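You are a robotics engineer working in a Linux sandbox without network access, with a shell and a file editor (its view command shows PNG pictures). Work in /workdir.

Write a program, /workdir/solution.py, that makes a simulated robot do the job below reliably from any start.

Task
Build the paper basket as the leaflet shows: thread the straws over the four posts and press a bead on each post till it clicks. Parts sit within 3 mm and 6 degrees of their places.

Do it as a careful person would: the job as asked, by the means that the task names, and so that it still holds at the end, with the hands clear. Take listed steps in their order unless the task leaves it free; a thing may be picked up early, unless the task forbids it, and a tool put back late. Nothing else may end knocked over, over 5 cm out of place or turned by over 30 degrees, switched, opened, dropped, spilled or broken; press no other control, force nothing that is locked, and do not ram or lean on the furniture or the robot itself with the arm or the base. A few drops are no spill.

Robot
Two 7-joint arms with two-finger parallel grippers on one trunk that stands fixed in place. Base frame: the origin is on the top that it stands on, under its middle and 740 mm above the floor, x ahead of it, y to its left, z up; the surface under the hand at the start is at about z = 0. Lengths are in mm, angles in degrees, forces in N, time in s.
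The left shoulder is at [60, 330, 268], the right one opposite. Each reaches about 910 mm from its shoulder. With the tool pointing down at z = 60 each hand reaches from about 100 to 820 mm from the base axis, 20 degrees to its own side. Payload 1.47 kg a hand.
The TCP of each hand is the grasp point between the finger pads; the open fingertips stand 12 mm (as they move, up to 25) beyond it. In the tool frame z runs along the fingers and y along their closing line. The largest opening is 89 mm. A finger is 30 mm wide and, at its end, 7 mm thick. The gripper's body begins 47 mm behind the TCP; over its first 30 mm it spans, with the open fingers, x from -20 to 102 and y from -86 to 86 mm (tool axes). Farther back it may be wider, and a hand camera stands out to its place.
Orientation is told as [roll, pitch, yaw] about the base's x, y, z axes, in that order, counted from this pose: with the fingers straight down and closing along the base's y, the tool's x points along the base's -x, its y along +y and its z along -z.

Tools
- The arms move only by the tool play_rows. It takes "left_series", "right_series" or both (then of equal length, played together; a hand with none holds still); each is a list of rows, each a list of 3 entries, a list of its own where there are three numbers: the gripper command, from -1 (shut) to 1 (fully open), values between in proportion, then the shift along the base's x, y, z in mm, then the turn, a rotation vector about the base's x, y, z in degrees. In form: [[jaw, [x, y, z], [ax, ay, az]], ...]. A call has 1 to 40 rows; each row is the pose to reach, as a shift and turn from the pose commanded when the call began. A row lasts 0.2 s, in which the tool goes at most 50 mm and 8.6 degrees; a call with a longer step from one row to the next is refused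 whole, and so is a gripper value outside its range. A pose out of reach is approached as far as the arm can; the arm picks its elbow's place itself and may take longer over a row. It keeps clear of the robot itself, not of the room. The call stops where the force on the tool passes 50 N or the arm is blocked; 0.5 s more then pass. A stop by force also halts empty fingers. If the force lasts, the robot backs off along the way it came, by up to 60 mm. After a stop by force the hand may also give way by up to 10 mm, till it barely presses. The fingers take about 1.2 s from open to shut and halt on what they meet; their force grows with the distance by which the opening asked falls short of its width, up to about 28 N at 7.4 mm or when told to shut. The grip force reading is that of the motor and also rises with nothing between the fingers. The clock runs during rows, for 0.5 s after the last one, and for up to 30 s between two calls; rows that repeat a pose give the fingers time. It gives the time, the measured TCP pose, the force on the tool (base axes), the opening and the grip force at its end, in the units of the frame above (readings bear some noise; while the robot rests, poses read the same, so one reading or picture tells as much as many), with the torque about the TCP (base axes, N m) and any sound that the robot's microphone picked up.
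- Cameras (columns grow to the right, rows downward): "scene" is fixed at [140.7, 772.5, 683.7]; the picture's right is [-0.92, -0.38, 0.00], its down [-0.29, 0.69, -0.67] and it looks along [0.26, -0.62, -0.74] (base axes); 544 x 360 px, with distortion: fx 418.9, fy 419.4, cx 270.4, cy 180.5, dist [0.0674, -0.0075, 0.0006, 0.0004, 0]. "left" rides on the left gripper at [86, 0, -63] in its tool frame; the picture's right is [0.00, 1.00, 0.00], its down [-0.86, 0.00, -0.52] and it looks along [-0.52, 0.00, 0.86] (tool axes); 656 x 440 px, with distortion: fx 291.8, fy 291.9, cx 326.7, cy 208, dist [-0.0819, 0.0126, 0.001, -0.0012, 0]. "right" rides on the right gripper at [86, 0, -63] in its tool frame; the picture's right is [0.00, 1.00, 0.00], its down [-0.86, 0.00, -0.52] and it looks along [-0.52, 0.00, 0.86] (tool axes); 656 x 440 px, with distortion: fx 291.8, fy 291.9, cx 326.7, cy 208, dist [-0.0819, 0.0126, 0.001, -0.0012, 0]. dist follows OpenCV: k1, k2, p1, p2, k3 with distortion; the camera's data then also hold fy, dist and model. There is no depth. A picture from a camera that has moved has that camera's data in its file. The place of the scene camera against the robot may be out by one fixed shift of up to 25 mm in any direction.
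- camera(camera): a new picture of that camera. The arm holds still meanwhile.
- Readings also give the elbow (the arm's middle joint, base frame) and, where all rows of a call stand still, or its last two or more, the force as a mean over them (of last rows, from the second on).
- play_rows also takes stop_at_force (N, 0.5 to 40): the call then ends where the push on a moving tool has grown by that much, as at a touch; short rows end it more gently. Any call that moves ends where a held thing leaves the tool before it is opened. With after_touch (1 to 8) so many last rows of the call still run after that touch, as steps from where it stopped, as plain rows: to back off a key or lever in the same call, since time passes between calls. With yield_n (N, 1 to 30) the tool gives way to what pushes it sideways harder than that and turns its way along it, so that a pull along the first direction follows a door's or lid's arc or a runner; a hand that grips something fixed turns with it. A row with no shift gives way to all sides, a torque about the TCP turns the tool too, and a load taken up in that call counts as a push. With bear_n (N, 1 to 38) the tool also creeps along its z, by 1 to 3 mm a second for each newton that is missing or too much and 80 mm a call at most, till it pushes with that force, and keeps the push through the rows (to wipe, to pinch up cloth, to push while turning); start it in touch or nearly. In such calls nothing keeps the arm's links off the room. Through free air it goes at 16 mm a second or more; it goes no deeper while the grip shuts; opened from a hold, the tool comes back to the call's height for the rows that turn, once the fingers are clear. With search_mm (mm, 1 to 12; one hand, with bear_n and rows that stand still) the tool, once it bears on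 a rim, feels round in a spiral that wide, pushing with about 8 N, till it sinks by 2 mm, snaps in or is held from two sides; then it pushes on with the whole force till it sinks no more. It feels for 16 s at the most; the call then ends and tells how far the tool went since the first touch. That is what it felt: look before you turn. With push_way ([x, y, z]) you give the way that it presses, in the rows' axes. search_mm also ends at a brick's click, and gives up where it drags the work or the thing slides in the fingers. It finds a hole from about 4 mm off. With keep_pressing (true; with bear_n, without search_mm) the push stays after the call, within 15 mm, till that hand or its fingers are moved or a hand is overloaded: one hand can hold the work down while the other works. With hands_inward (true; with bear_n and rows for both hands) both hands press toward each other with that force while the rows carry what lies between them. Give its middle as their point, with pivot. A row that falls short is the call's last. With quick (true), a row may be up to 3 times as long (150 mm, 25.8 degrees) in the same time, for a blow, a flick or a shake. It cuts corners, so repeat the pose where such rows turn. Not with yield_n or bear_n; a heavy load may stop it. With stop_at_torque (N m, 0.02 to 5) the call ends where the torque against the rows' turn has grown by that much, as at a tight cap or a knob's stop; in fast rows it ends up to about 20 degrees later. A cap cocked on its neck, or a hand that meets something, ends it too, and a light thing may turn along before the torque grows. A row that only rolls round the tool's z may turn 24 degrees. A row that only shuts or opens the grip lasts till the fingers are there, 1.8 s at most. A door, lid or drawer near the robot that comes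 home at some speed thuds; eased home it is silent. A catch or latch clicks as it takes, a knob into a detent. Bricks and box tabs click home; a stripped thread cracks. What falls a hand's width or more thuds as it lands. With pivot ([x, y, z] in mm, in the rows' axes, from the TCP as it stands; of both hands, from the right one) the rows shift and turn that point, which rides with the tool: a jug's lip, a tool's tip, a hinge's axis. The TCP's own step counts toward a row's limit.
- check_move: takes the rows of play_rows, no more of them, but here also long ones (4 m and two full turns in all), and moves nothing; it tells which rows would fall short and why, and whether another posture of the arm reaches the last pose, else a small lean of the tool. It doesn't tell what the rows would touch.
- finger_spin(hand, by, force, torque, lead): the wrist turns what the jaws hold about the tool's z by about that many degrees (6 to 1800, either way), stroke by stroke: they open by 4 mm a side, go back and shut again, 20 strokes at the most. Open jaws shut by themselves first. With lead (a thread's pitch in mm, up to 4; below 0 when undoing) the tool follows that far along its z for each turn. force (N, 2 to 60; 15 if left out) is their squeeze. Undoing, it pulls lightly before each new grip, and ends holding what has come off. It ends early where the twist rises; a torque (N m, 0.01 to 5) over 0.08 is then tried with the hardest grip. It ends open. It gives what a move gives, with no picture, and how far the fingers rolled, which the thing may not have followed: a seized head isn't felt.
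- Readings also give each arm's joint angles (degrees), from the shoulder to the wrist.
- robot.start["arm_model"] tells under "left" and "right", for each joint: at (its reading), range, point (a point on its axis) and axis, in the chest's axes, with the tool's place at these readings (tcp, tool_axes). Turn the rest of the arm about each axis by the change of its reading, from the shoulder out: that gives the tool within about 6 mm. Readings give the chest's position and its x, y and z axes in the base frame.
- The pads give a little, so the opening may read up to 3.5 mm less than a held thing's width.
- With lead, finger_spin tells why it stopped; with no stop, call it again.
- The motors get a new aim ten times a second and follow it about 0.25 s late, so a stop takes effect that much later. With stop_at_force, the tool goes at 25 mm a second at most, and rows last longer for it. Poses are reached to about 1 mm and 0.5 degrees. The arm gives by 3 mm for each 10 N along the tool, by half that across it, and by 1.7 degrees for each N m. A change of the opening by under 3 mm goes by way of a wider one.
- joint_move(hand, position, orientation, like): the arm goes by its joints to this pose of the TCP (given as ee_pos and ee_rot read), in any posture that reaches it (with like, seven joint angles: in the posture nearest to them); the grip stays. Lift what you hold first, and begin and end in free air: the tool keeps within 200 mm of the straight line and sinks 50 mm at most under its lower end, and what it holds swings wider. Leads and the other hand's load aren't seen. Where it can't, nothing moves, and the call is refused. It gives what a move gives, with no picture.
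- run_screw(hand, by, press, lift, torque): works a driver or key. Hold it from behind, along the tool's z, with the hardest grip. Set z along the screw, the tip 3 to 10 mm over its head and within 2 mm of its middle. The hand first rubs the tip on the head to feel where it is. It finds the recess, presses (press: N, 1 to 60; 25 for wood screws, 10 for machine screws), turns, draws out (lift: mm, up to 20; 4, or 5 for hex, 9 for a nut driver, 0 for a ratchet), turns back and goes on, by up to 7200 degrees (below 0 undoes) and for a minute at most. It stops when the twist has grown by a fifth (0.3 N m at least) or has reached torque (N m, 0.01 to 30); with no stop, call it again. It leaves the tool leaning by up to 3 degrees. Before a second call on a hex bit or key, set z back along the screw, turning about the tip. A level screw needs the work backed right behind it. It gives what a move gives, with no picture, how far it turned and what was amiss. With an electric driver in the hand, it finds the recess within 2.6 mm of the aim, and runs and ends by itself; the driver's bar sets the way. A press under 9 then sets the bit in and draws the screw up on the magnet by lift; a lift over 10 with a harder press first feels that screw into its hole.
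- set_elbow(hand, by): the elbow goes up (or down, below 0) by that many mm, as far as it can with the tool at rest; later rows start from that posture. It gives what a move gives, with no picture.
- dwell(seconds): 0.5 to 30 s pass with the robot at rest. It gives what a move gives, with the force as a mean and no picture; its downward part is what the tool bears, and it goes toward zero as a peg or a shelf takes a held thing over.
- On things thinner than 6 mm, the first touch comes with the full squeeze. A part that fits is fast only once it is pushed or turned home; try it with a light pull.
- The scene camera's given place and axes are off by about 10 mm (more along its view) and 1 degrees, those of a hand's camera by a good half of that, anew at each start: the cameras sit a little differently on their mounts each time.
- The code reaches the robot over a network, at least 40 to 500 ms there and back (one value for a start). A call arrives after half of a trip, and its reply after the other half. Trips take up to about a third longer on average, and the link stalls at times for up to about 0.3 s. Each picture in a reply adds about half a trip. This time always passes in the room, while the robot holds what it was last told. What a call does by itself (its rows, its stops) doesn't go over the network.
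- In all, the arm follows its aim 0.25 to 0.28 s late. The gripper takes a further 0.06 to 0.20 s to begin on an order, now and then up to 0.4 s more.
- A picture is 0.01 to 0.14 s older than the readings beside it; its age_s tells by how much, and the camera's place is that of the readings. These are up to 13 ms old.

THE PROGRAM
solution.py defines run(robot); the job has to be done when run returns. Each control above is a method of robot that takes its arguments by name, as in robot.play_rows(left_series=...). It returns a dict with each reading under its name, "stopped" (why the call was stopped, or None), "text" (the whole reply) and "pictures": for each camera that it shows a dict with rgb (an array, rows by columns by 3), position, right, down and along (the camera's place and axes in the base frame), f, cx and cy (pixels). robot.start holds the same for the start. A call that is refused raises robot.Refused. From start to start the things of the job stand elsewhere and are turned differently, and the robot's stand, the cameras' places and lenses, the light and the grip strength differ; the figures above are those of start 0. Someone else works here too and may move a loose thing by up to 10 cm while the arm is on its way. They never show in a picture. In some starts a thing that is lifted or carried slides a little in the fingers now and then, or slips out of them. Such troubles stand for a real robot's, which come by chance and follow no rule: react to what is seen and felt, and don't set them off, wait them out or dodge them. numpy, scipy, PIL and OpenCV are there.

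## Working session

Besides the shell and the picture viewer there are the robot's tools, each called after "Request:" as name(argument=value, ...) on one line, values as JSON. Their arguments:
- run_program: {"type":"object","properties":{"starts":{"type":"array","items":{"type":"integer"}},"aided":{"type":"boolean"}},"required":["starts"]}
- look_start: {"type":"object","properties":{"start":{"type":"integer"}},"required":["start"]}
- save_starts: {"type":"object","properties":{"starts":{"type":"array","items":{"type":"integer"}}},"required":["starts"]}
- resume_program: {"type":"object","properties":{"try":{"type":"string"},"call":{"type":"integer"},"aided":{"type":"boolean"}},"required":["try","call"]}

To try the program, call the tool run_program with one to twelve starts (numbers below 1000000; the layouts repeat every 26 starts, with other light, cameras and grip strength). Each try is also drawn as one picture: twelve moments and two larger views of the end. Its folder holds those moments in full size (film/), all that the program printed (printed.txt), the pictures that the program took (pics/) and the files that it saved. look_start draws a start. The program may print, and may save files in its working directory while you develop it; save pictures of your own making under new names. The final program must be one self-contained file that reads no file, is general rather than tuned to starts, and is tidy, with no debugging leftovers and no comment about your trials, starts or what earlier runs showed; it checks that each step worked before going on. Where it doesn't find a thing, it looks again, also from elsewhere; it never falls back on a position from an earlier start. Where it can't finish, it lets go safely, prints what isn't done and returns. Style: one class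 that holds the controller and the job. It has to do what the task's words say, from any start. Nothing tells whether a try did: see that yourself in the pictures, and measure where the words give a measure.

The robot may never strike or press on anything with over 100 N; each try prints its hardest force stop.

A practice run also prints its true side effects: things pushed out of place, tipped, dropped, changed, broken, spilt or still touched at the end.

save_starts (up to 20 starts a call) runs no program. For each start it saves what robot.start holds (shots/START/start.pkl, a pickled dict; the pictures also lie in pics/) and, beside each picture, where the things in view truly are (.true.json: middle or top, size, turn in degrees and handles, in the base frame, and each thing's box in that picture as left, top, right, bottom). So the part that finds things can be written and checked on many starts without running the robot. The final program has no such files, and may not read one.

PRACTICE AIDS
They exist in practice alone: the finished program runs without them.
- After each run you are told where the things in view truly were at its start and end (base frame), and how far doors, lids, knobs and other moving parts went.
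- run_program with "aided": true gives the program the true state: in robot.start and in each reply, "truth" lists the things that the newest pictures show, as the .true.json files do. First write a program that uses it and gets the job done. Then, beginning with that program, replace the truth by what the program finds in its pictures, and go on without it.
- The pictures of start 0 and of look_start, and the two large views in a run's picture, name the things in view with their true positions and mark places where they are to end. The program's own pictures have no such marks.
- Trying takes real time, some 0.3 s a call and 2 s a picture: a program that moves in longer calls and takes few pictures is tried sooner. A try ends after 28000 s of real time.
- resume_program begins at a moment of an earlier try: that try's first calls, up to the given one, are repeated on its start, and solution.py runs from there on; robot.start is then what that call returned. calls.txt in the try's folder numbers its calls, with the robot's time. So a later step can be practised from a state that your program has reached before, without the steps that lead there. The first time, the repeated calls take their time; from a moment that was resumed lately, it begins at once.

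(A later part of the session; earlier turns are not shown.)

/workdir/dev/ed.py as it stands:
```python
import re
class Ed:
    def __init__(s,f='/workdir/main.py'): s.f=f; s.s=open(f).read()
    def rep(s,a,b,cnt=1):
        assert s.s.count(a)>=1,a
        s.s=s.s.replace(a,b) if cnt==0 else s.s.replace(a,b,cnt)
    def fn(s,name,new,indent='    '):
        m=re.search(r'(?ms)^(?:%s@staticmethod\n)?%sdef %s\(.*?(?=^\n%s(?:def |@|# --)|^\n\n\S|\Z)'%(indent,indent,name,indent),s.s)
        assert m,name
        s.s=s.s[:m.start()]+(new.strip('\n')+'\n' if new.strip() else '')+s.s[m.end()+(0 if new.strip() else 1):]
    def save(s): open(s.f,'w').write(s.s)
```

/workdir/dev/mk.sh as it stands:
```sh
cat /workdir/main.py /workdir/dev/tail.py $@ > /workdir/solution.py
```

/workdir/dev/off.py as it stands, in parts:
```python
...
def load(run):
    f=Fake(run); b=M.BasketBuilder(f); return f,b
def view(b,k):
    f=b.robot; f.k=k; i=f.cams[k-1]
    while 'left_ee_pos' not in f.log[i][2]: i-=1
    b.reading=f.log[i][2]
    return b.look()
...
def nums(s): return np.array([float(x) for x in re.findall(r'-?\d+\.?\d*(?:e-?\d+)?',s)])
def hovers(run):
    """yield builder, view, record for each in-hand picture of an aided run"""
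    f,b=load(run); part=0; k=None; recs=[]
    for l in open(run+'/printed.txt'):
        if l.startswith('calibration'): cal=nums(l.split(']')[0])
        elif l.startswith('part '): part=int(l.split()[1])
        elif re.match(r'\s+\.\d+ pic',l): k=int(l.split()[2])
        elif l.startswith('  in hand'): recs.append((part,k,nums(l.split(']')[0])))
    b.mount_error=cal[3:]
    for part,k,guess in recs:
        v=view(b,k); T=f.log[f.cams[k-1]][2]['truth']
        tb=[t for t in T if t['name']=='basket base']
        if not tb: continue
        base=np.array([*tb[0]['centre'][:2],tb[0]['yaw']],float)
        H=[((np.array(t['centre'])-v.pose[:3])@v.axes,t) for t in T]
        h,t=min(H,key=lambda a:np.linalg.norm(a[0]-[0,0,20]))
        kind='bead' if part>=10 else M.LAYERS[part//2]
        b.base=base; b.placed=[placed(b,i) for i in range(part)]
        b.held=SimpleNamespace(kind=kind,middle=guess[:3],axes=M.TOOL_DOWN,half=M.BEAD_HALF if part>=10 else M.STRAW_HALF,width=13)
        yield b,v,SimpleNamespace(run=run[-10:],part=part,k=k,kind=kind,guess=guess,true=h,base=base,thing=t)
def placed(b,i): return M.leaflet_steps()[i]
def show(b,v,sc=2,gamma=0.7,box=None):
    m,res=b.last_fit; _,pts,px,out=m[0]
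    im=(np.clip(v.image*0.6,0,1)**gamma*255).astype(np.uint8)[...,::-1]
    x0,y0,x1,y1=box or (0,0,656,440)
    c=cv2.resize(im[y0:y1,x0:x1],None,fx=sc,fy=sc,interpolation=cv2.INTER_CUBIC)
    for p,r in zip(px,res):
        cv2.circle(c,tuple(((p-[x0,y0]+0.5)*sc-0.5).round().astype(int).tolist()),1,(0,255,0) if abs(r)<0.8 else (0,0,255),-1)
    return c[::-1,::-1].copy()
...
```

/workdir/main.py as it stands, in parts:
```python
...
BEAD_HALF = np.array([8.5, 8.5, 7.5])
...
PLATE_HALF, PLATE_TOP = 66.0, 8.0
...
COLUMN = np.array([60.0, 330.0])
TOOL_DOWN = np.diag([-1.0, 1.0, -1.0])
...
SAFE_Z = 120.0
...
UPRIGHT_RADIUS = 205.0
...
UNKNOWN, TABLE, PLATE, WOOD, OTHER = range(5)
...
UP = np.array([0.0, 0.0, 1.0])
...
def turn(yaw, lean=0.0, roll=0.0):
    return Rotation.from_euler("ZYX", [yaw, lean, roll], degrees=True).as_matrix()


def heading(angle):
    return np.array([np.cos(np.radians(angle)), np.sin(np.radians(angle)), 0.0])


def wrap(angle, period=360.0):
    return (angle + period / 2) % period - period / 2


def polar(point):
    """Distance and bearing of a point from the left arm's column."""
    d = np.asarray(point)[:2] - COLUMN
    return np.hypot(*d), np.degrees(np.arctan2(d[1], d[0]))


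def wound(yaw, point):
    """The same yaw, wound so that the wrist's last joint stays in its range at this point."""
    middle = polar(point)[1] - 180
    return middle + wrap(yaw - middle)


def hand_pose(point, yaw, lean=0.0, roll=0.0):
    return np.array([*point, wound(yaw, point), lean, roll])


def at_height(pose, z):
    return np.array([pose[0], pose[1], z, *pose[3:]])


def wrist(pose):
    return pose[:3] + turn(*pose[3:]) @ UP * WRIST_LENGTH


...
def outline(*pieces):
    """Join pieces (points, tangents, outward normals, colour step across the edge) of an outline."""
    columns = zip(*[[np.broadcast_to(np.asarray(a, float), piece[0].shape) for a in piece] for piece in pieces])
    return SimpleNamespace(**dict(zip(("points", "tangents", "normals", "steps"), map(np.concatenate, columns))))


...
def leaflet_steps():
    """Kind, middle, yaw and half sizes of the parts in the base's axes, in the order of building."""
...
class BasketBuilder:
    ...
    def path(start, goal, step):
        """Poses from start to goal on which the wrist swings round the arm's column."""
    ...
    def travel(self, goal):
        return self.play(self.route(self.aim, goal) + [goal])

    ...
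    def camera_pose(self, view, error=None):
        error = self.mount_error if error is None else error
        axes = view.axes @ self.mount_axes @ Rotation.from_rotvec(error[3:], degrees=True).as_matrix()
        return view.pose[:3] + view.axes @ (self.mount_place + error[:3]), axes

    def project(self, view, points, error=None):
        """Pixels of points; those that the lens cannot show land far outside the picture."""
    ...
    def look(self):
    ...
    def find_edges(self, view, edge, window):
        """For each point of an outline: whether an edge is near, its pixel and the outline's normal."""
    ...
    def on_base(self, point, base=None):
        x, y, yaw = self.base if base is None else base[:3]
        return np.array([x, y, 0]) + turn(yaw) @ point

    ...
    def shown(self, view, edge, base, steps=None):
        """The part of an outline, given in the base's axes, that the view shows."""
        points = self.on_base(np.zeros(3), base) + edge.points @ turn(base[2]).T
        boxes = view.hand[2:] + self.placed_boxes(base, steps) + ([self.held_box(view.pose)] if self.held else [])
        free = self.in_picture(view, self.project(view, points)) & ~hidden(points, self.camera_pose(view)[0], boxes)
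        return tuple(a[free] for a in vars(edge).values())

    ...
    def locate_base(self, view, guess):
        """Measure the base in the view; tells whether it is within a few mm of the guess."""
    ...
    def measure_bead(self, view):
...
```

```bash
cd /workdir/dev && cp ../main.py main_v2.py && cat > e.py <<'EOF'
from ed import Ed
e=Ed()
e.rep('''    labels[(hue > 20) & (hue < 50) & (sat > 0.18)] = WOOD
    labels[(hue > 38) & (hue < 65) & (sat > 0.52)] = LABEL["bead"]
''','''    labels[(hue > 42) & (hue < 66) & (sat > 0.3)] = LABEL["bead"]
''')
e.rep('''UNKNOWN, TABLE, PLATE, WOOD, OTHER = range(5)
LABEL = {"blue": 5, "black": 6, "purple": 7, "teal": 8, "bead": 9}''','''UNKNOWN, TABLE, PLATE, OTHER = range(4)
LABEL = {"blue": 5, "black": 6, "purple": 7, "teal": 8, "bead": 9}''')
e.rep('''def way_out(''','''def twist(pose):
    """The hand's yaw, counted from the one at which the camera points to the column."""
    return wrap(pose[3] - polar(wrist(pose))[1] - 180)


def way_out(''')
e.rep('''                twist = abs(wrap(hand_yaw - polar(wrist(pose))[1] - 180))
                if reach < UPRIGHT_RADIUS - 15 * (lean != 0) or twist > 165:
''','''                outward = lean * np.cos(np.radians(twist(pose)))
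                if reach < UPRIGHT_RADIUS - 15 * (lean != 0) or abs(twist(pose)) > 165 or outward > 10:
''')
e.rep("max(0, twist - 125)","max(0, abs(twist(pose)) - 125)")
e.fn('route','''
    def route(self, start, goal):
        """Up, across above the posts, and down; a hand that swings round straightens, lest the wrist flip."""
        stops = [start, at_height(start, max(start[2], SAFE_Z)), at_height(goal, max(goal[2], SAFE_Z)), goal]
        if twist(start) * twist(goal) < 0 and max(start[4], goal[4]) > 16:
            share = twist(start) / (twist(start) - twist(goal))
            first, last = (np.array([*polar(wrist(pose)), pose[2]]) for pose in stops[1:3])
            radius, bearing, z = first + share * (last - first)
            stops.insert(2, hand_pose((*(COLUMN + max(radius, 240) * heading(bearing)[:2]), z), bearing - 180))
        return [pose for a, b in zip(stops, stops[1:]) if np.abs(a - b).max() > 0.01 for pose in self.path(a, b, 45.0)]
''')
e.save()
EOF
python3 e.py
cat > tail.py <<'EOF'


# ---- development only
import pickle as _pk, traceback as _tb, builtins as _bi
np.set_printoptions(suppress=True,linewidth=200)
_out=open('log.txt','w')
def print(*a,**k):
    _bi.print(*a,file=_out,**k); _out.flush()
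    s=' '.join(map(str,a))
    if s.startswith(('Not done','Traceback','!')) or 'left the tool' in s: _bi.print(s[-700:] if s.startswith('Trace') else s[:110])
class _Rec:
    def __init__(s,r): s.r=r; s.seen=[]; s.start=r.start; s.Refused=r.Refused; s.log=[('start',{},s.strip(r.start))]; s.hook=None
    @staticmethod
    def strip(rep):
        rep=dict(rep); rep['pictures']={c:{k:v for k,v in p.items() if k!='rgb'} for c,p in rep.get('pictures',{}).items()}; return rep
    def news(s,rep):
        out=[]; rd=[e[2] for e in s.log if 'left_ee_pos' in e[2]][-1]
        r,l,y=rd['left_ee_rot']; ax=turn(y,l,r)@TOOL_DOWN
        first=not s.seen
        for t in list(s.start.get('truth',[]) if first else [])+list(rep.get('truth',[])):
            c=np.array(t.get('centre',[0,0,0]),float); h=(c-rd['left_ee_pos'])@ax
            if np.linalg.norm(h-[0,0,20])<30 and rd['left_opening']<20: out.append('HELD %s tilt %s'%(h.round(1),t.get('tilt'))); continue
            if not any(n==t['name'] and np.linalg.norm(c-p)<2.5 for n,p in s.seen):
                s.seen.append((t['name'],c))
                if not first and c[1]>-30: out.append('%s %s y%s t%s'%(t['name'],c,t.get('yaw'),t.get('tilt')))
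        return out or ''
    def __getattr__(s,n):
        def f(**kw):
            rep=(s.hook(n,kw) if s.hook else None) or getattr(s.r,n)(**kw); s.log.append((n,kw,s.strip(rep))); 
            if n=='play_rows' and 'left_series' in kw or n not in('play_rows','camera','check_move'):
                extra=[l.replace('the force on the tool changed by as much as was asked; the commanded pose now lies on the row\'s line, as far along as the tool got','touch').replace('; the commanded pose is now the measured one','')[:160] for l in rep['text'].split('\n') if not l.startswith(('left_','right_','chest','clock','left joints','right joints'))]
                print('      .%d t%.0f'%(len(s.log)-1,rep['clock']),rep['left_ee_pos'],rep['left_ee_rot'],'Fz',rep['left_wrist_force'][2],'op',rep['left_opening'],*['%s=%s'%(k[-5:],v) for k,v in kw.items() if 'series' not in k],extra or '')
            elif n=='camera': print('      .%d pic %d'%(len(s.log)-1,sum(e[0]=='camera' for e in s.log)),s.news(rep))
            elif n=='check_move' and 'short' in rep['text']: print('      .%d'%(len(s.log)-1),rep['text'][:100])
            return rep
        return f
_run=run
def _main(rec): _run(rec)
def run(robot):
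    rec=_Rec(robot)
    try: _main(rec)
    except Exception: print(_tb.format_exc())
    finally: _pk.dump(rec.log,open('log.pkl','wb'))
EOF
sed -i "s#open(run+'/printed.txt')#open(logfile(run))#" off.py
cat >> off.py <<'EOF'
import os
def logfile(run): return run+'/log.txt' if os.path.exists(run+'/log.txt') else run+'/printed.txt'
def calib(run): return [nums(l.split(']')[0]) for l in open(logfile(run)) if l.startswith('calibration')][-1]
EOF
grep -n calibration ../runs/012_start4/printed.txt; sed -n 292,298p ../runs/012_start4/calls.txt | cut -c1-150
cat > x1.py <<'EOF'
def _main(rec):
    b=BasketBuilder(rec); b.opening=0.0
    b.mount_error=np.array(MOUNT); b.base=np.array([319.2,214.8,-90.3]); b.placed=leaflet_steps()[:12]
    b.aim[3]=wound(b.aim[3],b.aim)
    b.held=SimpleNamespace(kind='bead',middle=np.array([1,0,19.6]),axes=TOOL_DOWN,half=BEAD_HALF,width=17,felt=False)
    for own in (0,180):
      for d,l,z,lean in ((0,0,120,0),(-20,0,135,0),(-80,0,120,0),(-80,-25,120,0),(-80,-50,120,0),(-60,-25,125,0),(80,0,140,20)):
        p=b.on_base(np.array([d*(1 if own==0 else -1),l,z]))
        b.travel(hand_pose(p,b.base[2]+own,lean)); v=b.look(); print('view',own,d,l,z,lean)
        g=b.base; b.measure_bead(v); b.locate_base(v,g+[2,2,1]); b.base=g
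    # posture test
    b.travel(hand_pose((340,330,260),-180))
    print('joints',b.reading['left_joint angles'])
    for like in ([0,-35,0,148,180,-68,180],[0,-35,0,148,0,68,0]):
        try:
            r=rec.joint_move(hand='left',position=[340,330,260],orientation=[0,0,180],like=like); print('joints',r['left_joint angles'])
        except rec.Refused as e: print('refused',e)
EOF

```

```text
13:calibration [316.68 217.23 -90.25  -2.98  -0.12  -4.22   0.29   0.12  -0.14] 1588 1667
292 432.1 s play_rows
293 433.9 s play_rows
294 436.1 s play_rows
295 436.2 s camera
296 438.5 s play_rows
297 438.7 s camera
298 445.1 s play_rows
```

```bash
cd /workdir && sed -i 's/MOUNT/[-2.98,-0.12,-4.22,0.29,0.12,-0.14]/' dev/x1.py && sh dev/mk.sh dev/x1.py
```

```text
(no output)
```

Request:
resume_program(try="012_start4", call=295, aided=true)

```text
start 4: the program ran to its end; ended at 469 s after 31 calls; force stops 1, the hardest at 50 N; side effects: ba bead3 is still touched; picture: runs/013_start4/film.png
truly, at the start (base frame, mm): basket base middle [317.0, 217.0, 38.0], turned -90.0 degrees; blue straw middle [334.0, 55.0, 6.0], turned -91.0 degrees; blue straw middle [172.0, 359.0, 6.0], turned -84.0 degrees; black straw middle [349.0, 422.0, 6.0], turned -91.0 degrees; black straw middle [122.0, 199.0, 6.0], turned -99.0 degrees; purple straw middle [268.0, 383.0, 6.0], turned -81.0 degrees; purple straw middle [415.0, 75.0, 6.0], turned -89.0 degrees; black straw middle [215.0, 59.0, 6.0], turned -76.0 degrees; black straw middle [317.0, 411.0, 6.0], turned -89.0 degrees; teal straw middle [412.0, 382.0, 6.0], turned -95.0 degrees; teal straw middle [381.0, 20.0, 6.0], turned -93.0 degrees; wooden bead middle [169.0, 230.0, 8.0], turned 12.0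 degrees; wooden bead middle [185.0, 174.0, 8.0], turned 27.0 degrees; wooden bead middle [290.0, 120.0, 8.0], turned 0.0 degrees; wooden bead middle [275.0, 77.0, 8.0], turned 5.0 degrees; bearing block middle [473.0, -85.0, 14.0], turned -83.0 degrees
truly, at the end (base frame, mm): basket base middle [319.0, 216.0, 38.0], turned -89.0 degrees; blue straw middle [368.0, 217.0, 14.0], turned -89.0 degrees; blue straw middle [269.0, 216.0, 14.0], turned -89.0 degrees; black straw middle [318.0, 266.0, 47.0], turned 1.0 degrees; black straw middle [320.0, 166.0, 47.0], turned 1.0 degrees; purple straw middle [269.0, 215.0, 36.0], turned -89.0 degrees; purple straw middle [369.0, 217.0, 36.0], turned -89.0 degrees; black straw middle [317.0, 266.0, 25.0], turned 1.0 degrees; black straw middle [319.0, 167.0, 25.0], turned 1.0 degrees; teal straw middle [369.0, 217.0, 58.0], turned -89.0 degrees; teal straw middle [268.0, 216.0, 58.0], turned -89.0 degrees; wooden bead middle [169.0, 230.0, 8.0], turned 12.0 degrees; wooden bead middle [368.0, 267.0, 71.0], turned 52.0 degrees; wooden bead middle [369.0, 167.0, 71.0], turned -1.0 degrees; wooden bead middle [343.0, 330.0, 238.0], turned -44.0 degrees; leaflet middle [654.0, 287.0, 133.0], turned -90.0 degrees
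```

```bash
cd /workdir && cut -c1-220 runs/013_start4/log.txt
```

```text
      .1 t434 [318.9, 215.3, 121.8] [-0.1, -0.2, -90.3] Fz -0.2 op 16.8 ['stops so far: 1, the hardest at 50 N']
      .2 pic 1 ['HELD [ 2.8  0.1 21.8] tilt 0']
view 0 0 0 120 0
  free [ 2.47  0.48 22.2   0.84 -0.  ] 42 60
  in hand [ 1.   0.  19.6  0.   0. ] [ 2.62  0.5  22.    0.    0.  ] 41 60
  base [319.88 216.87 -89.56] 46 90
  base [319.88 216.87 -89.56] 46 90
      .3 t436 [318.5, 236.0, 137.5] [-0.1, -0.2, -90.2] Fz 0.3 op 16.8 ['stops so far: 1, the hardest at 50 N']
      .4 pic 2 ['HELD [ 3.1 -0.5 21.5] tilt 0', 'leaflet [654. 287. 133.] y-90.0 t0']
view 0 -20 0 135 0
  free [ 2.72  0.48 21.86  0.66 -0.  ] 47 60
  in hand [ 1.   0.  19.6  0.   0. ] [ 2.79  0.47 21.75  0.    0.  ] 47 60
  base [319.67 216.66 -89.62] 52 70
  base [319.66 216.66 -89.63] 52 70
      .5 t438 [319.7, 295.3, 122.1] [-0.1, -0.2, -90.2] Fz -0.3 op 16.8 ['stops so far: 1, the hardest at 50 N']
      .6 pic 3 ['HELD [ 2.8  0.3 22.1] tilt 0']
view 0 -80 0 120 0
  free [ 3.58  0.48 20.82 -0.32  0.  ] 49 60
  in hand [ 1.   0.  19.6  0.   0. ] [ 4.73  0.47 19.6  -0.    0.  ] 48 60
  base [318.93 216.66 -90.53] 62 92
  base [318.31 217.65 -91.61] 47 93
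      .7 t439 [295.4, 295.4, 122.4] [-0.1, -0.2, -90.2] Fz 0.1 op 16.8 ['stops so far: 1, the hardest at 50 N']
      .8 pic 4 ['HELD [ 2.7 -0.4 21.4] tilt 0']
view 0 -80 -25 120 0
  free [ 3.61  0.46 20.78 -0.33  0.  ] 49 60
  in hand [ 1.   0.  19.6  0.   0. ] [ 4.73  0.48 19.6  -0.    0.  ] 48 60
  base [320.19 215.39 -89.35] 45 80
  base [317.58 218.15 -92.4 ] 49 80
      .9 t441 [269.2, 295.2, 120.8] [-0.2, -0.2, -90.2] Fz 0.0 op 16.8 ['stops so far: 1, the hardest at 50 N']
      .10 pic 5 ['HELD [ 2.9 -0.1 21.8] tilt 0']
view 0 -80 -50 120 0
  free [ 3.3   0.49 21.05 -0.71 -0.  ] 49 60
  in hand [ 1.   0.  19.6  0.   0. ] [ 4.73  0.5  19.6  -0.    0.  ] 44 60
  base [319.93 216.08 -90.14] 69 98
  base [319.93 216.09 -90.14] 68 98
      .11 t443 [293.7, 274.2, 126.2] [-0.1, -0.2, -90.3] Fz 1.3 op 16.8 ['stops so far: 1, the hardest at 50 N']
      .12 pic 6 ['HELD [ 2.9 -0.7 21.2] tilt 0']
view 0 -60 -25 125 0
  free [ 3.15  0.48 21.14 -1.18 -0.  ] 50 60
  in hand [ 1.   0.  19.6  0.   0. ] [ 4.63  0.46 19.6  -0.    0.  ] 46 60
  base [318.22 217.46 -91.72] 58 84
  base [318.22 217.45 -91.71] 58 84
      .13 t445 [319.7, 133.1, 140.1] [0.0, 19.7, -90.5] Fz -0.5 op 16.8 ['stops so far: 1, the hardest at 50 N']
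      .14 pic 7 ['HELD [ 2.9  0.2 21.3] tilt 20']
view 0 80 0 140 20
  free [ 2.18  0.45 22.34 -0.24 -0.  ] 55 60
  in hand [ 1.   0.  19.6  0.   0. ] [ 2.13  0.44 22.4  -0.   -0.  ] 56 60
  base [319.59 216.35 -89.33] 61 81
  base [319.57 216.34 -89.32] 63 82
      .15 t451 [318.6, 214.7, 120.7] [-0.2, 0.0, 89.8] Fz 0.6 op 16.8 ['stops so far: 1, the hardest at 50 N']
      .16 pic 8 ['HELD [ 2.7 -0.3 21.7] tilt 0']
view 180 0 0 120 0
  free [ 2.98  0.42 21.61 -0.14 -0.  ] 43 60
  in hand [ 1.   0.  19.6  0.   0. ] [ 2.83  0.46 21.77 -0.    0.  ] 45 60
  base [319.59 215.83 -87.85] 31 93
  base [318.27 216.2  -89.11] 57 84
      .17 t453 [317.6, 193.3, 135.4] [-0.2, 0.1, 89.8] Fz -0.9 op 16.8 ['stops so far: 1, the hardest at 50 N']
      .18 pic 9 ['HELD [ 2.3 -0.3 21.4] tilt 0']
view 180 -20 0 135 0
  free [ 3.17  0.45 21.28 -0.81 -0.  ] 47 60
  in hand [ 1.   0.  19.6  0.   0. ] [ 4.74  0.29 19.6  -0.   -0.  ] 41 60
  base [317.92 215.96 -88.97] 48 60
  base [317.92 215.99 -88.98] 50 60
      .19 t455 [317.3, 132.8, 120.8] [-0.2, 0.1, 89.8] Fz 0.2 op 16.8 ['stops so far: 1, the hardest at 50 N']
      .20 pic 10 ['HELD [ 2.8  0.4 21.8] tilt 1']
view 180 -80 0 120 0
  free [ 3.58  0.38 20.85 -0.77 -0.  ] 44 60
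  in hand [ 1.   0.  19.6  0.   0. ] [ 4.8   0.29 19.6  -0.    0.  ] 38 60
  base [317.81 215.82 -88.68] 60 91
  base [316.99 214.65 -87.32] 57 91
      .21 t457 [293.6, 133.8, 118.9] [-0.1, 0.1, 89.8] Fz -0.2 op 16.8 ['stops so far: 1, the hardest at 50 N']
      .22 pic 11 ['HELD [ 2.8 -0.4 21.9] tilt 0']
view 180 -80 -25 120 0
  free [ 3.52  0.45 20.88 -0.76 -0.  ] 43 60
  in hand [ 1.   0.  19.6  0.   0. ] [ 4.77  0.41 19.6  -0.   -0.  ] 39 60
  base [317.17 215.64 -88.73] 62 80
  base [315.63 214.04 -86.88] 53 80
      .23 t459 [268.3, 133.9, 120.2] [-0.2, 0.1, 89.8] Fz 0.1 op 16.8 ['stops so far: 1, the hardest at 50 N']
      .24 pic 12 ['HELD [ 2.9 -0.6 21.2] tilt 0']
view 180 -80 -50 120 0
  free [ 3.45  0.4  20.91 -1.3  -0.  ] 47 60
  in hand [ 1.   0.  19.6  0.   0. ] [ 4.78  0.36 19.6  -0.    0.  ] 42 60
  base [318.   216.06 -88.93] 74 98
  base [317.99 216.01 -88.92] 84 98
      .25 t460 [293.1, 155.0, 125.6] [-0.2, 0.0, 89.9] Fz -0.1 op 16.8 ['stops so far: 1, the hardest at 50 N']
      .26 pic 13 ['HELD [ 3.   0.2 21.6] tilt 0']
view 180 -60 -25 125 0
  free [ 3.52  0.4  20.78 -1.47 -0.  ] 42 60
  in hand [ 1.   0.  19.6  0.   0. ] [ 4.73  0.33 19.6  -0.    0.  ] 38 60
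  base [316.5  214.95 -87.15] 59 82
  base [316.53 215.02 -87.21] 59 81
      .27 t463 [320.1, 297.0, 141.4] [-0.1, 20.1, 89.6] Fz 0.5 op 16.8 ['stops so far: 1, the hardest at 50 N']
      .28 pic 14 ['HELD [ 2.7  0.1 21.7] tilt 20']
view 180 80 0 140 20
  free [ 2.59  0.46 21.79 -1.28  0.  ] 54 60
  in hand [ 1.   0.  19.6  0.   0. ] [ 2.46  0.46 21.96 -0.   -0.  ] 54 60
  base [317.84 216.25 -89.31] 36 97
  base [317.59 216.42 -89.28] 88 99
      .29 t467 [341.4, 330.2, 261.9] [-0.2, -0.3, -179.9] Fz 1.0 op 16.8 ['stops so far: 1, the hardest at 50 N']
joints [-3.8, -39.1, 3.1, 144.9, 1.8, 74.4, -1.8]
      .30 t468 [340.2, 330.1, 259.9] [0.2, 0.0, -179.9] Fz -0.1 op 16.8 hand=left ition=[340, 330, 260] ation=[0, 0, 180] like=[0, -35, 0, 148, 180, -68, 180] ['stops so far: 1, the hardest at 50 N']
joints [-3.8, -39.7, 2.8, 145.7, 2.1, 73.9, -2.1]
      .31 t469 [340.2, 330.1, 259.9] [0.2, 0.0, -179.9] Fz -1.0 op 16.8 hand=left ition=[340, 330, 260] ation=[0, 0, 180] like=[0, -35, 0, 148, 0, 68, 0] ['stops so far: 1, the hardest at 50 N']
joints [-0.5, -39.7, 0.2, 145.7, 0.3, 73.9, -0.3]
```

```bash
cd /workdir/dev && cat > t13.py <<'EOF'
from off import *
from main import *
f,b=load('/workdir/runs/013_start4'); print(len(f.files),f.files[:2])
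b.mount_error=np.array([-2.98,-0.12,-4.22,0.29,0.12,-0.14]); b.placed=leaflet_steps()[:12]
b.held=SimpleNamespace(kind='bead',middle=np.array([2.7,0,21.6]),axes=TOOL_DOWN,half=BEAD_HALF,width=17,felt=False)
ims=[]
for k in (1,2,7,14):
    v=view(b,k); b.base=np.array([318.7,216.3,-89.3]); b.locate_base(v,b.base); ims.append(show(b,v,1.5,box=(100,0,556,440)))
cv2.imwrite('/tmp/a.png',np.vstack([np.hstack(ims[:2]),np.hstack(ims[2:])]))
EOF
python3 t13.py
```

```text
15 ['/workdir/runs/013_start4/pics/337_left.png', '/workdir/runs/013_start4/pics/339_left.png']
  base [319.89 216.89 -89.55] 46 90
  base [319.89 216.88 -89.56] 46 90
  base [319.66 216.65 -89.62] 51 70
  base [319.66 216.66 -89.62] 51 70
  base [319.57 216.35 -89.32] 63 82
  base [319.57 216.34 -89.32] 63 82
  base [317.58 216.43 -89.28] 87 99
```

View /tmp/a.png

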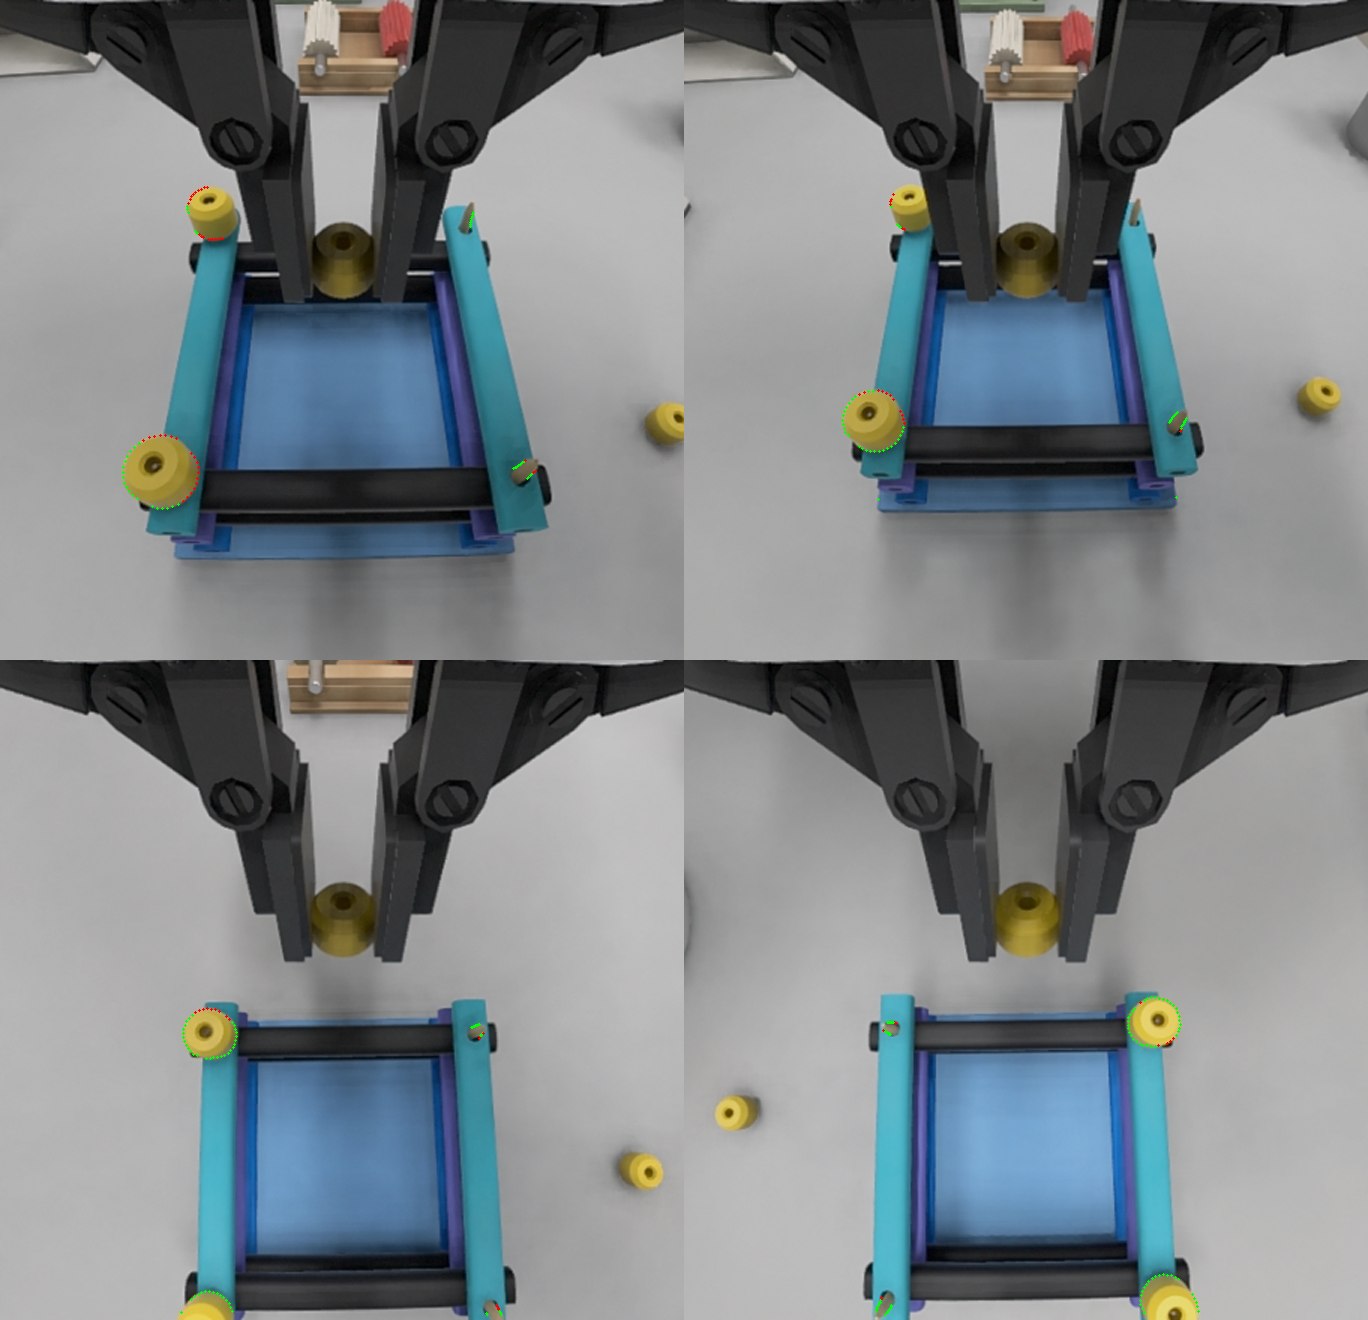

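```bash
cd /workdir/dev && cat > t14.py <<'EOF'
from off import *
from main import *
import io,contextlib
# bias of candidate edges, in mm, with the base fitted in straw hovers
R={};S=[]
for run in ('012_start2','012_start4','012_start6','012_start7'):
  for b,v,r in hovers('/workdir/runs/'+run):
    if r.part>11 or r.k>56: continue
    with contextlib.redirect_stdout(io.StringIO()):
        if not b.locate_base(v,r.base): continue
    base=b.base; eye=(b.camera_pose(v)[0]-b.on_base(np.zeros(3)))@turn(base[2])
    def meas(piece,steps=None,win=3):
        own=outline(b.shown(v,outline(piece),base,steps))
        if len(own.points)<6: return None
        ax=turn(base[2]); e=outline((b.on_base(np.zeros(3))+own.points@ax.T,own.tangents@ax.T,own.normals@ax.T,own.steps))
        g,px,out=b.find_edges(v,e,win)
        if g.sum()<6: return None
        d=np.sum((px-b.project(v,e.points))*out,1)[g]
        return np.median(d), np.median(np.linalg.norm(own.points-eye,axis=1))/292
    for i in range(4):
        out,along=heading(90*i),heading(90*i+90)
        pts=out*(PLATE_HALF-0.2)+np.linspace(-62,62,32)[:,None]*along
        face=np.mean(v.lens["f"]*PLATE_TOP*((eye-pts)@out)/np.sum((eye-pts)**2,axis=1))
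        for nm,z,st in (('top',7.4,(-1,0,1)),('low',0.6,(-1,0,1)),('lowdark',0.6,(-1,-0.5,0))):
            m=meas((pts+UP*z,along,out,st))
            if m and face>0: R.setdefault((nm,int(face)),[]).append(m[0])
    for st in b.placed[-4:]:
        if st.kind=='bead': continue
        along,across=heading(st.yaw),heading(st.yaw+90)
        ray=(st.middle-eye); a=np.arctan2(ray@across,-ray[2])
        for s in(-1,1):
            n=s*(np.cos(a)*across+np.sin(a)*UP)
            p=st.middle+n*5.5
            m=meas((p+np.linspace(-38,38,14)[:,None]*along,along,n,(0,0,0)),[q for q in b.placed if q is not st and q.middle[2]>st.middle[2]],win=5)
            if m: S.append((st.kind,abs(np.degrees(a)),np.sign(n[2]),5.5+m[0]*m[1]))
for k in sorted(R): print(k,len(R[k]),np.median(R[k]).round(2),np.std(R[k]).round(2))
for kind in ('blue','black','purple','teal'):
  for sg in(1,-1):
    print(kind,sg,[(lo,len(x),np.median(x).round(1),np.std(x).round(1)) for lo in range(0,70,15) for x in [[s[3] for s in S if s[0]==kind and s[2]==sg and lo<=s[1]<lo+15]] if len(x)])
EOF
python3 t14.py 2>&1 | sed 's/np.float64//g'
```

```text
('low', 0) 4 -0.57 0.14
('low', 1) 45 -0.72 0.32
('low', 2) 4 -0.76 0.19
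('lowdark', 0) 4 0.2 0.1
('lowdark', 1) 45 0.39 0.25
('lowdark', 2) 4 0.54 0.16
('top', 0) 4 0.53 0.16
('top', 1) 45 0.6 0.29
('top', 2) 4 1.65 0.12
blue 1 [(0, 12, (6.6), (0.4)), (15, 9, (6.9), (0.2)), (30, 9, (7.8), (0.5))]
blue -1 [(0, 9, (6.7), (0.9)), (15, 9, (7.5), (0.3)), (30, 9, (7.2), (0.4))]
black 1 [(0, 23, (7.0), (0.5)), (15, 12, (6.6), (0.3)), (30, 14, (6.6), (0.3)), (45, 2, (6.1), (0.3))]
black -1 [(0, 17, (6.1), (0.5)), (15, 12, (6.2), (0.5)), (30, 18, (7.0), (0.7)), (45, 4, (7.4), (0.6))]
purple 1 [(0, 13, (6.9), (0.5)), (15, 4, (6.8), (0.4)), (30, 9, (6.8), (0.2))]
purple -1 [(0, 6, (6.5), (0.4)), (15, 4, (7.3), (0.2)), (30, 14, (7.7), (0.5))]
teal 1 [(0, 11, (6.9), (0.3)), (30, 15, (6.8), (0.5))]
teal -1 [(0, 10, (6.3), (0.5)), (30, 12, (7.1), (1.4))]
```

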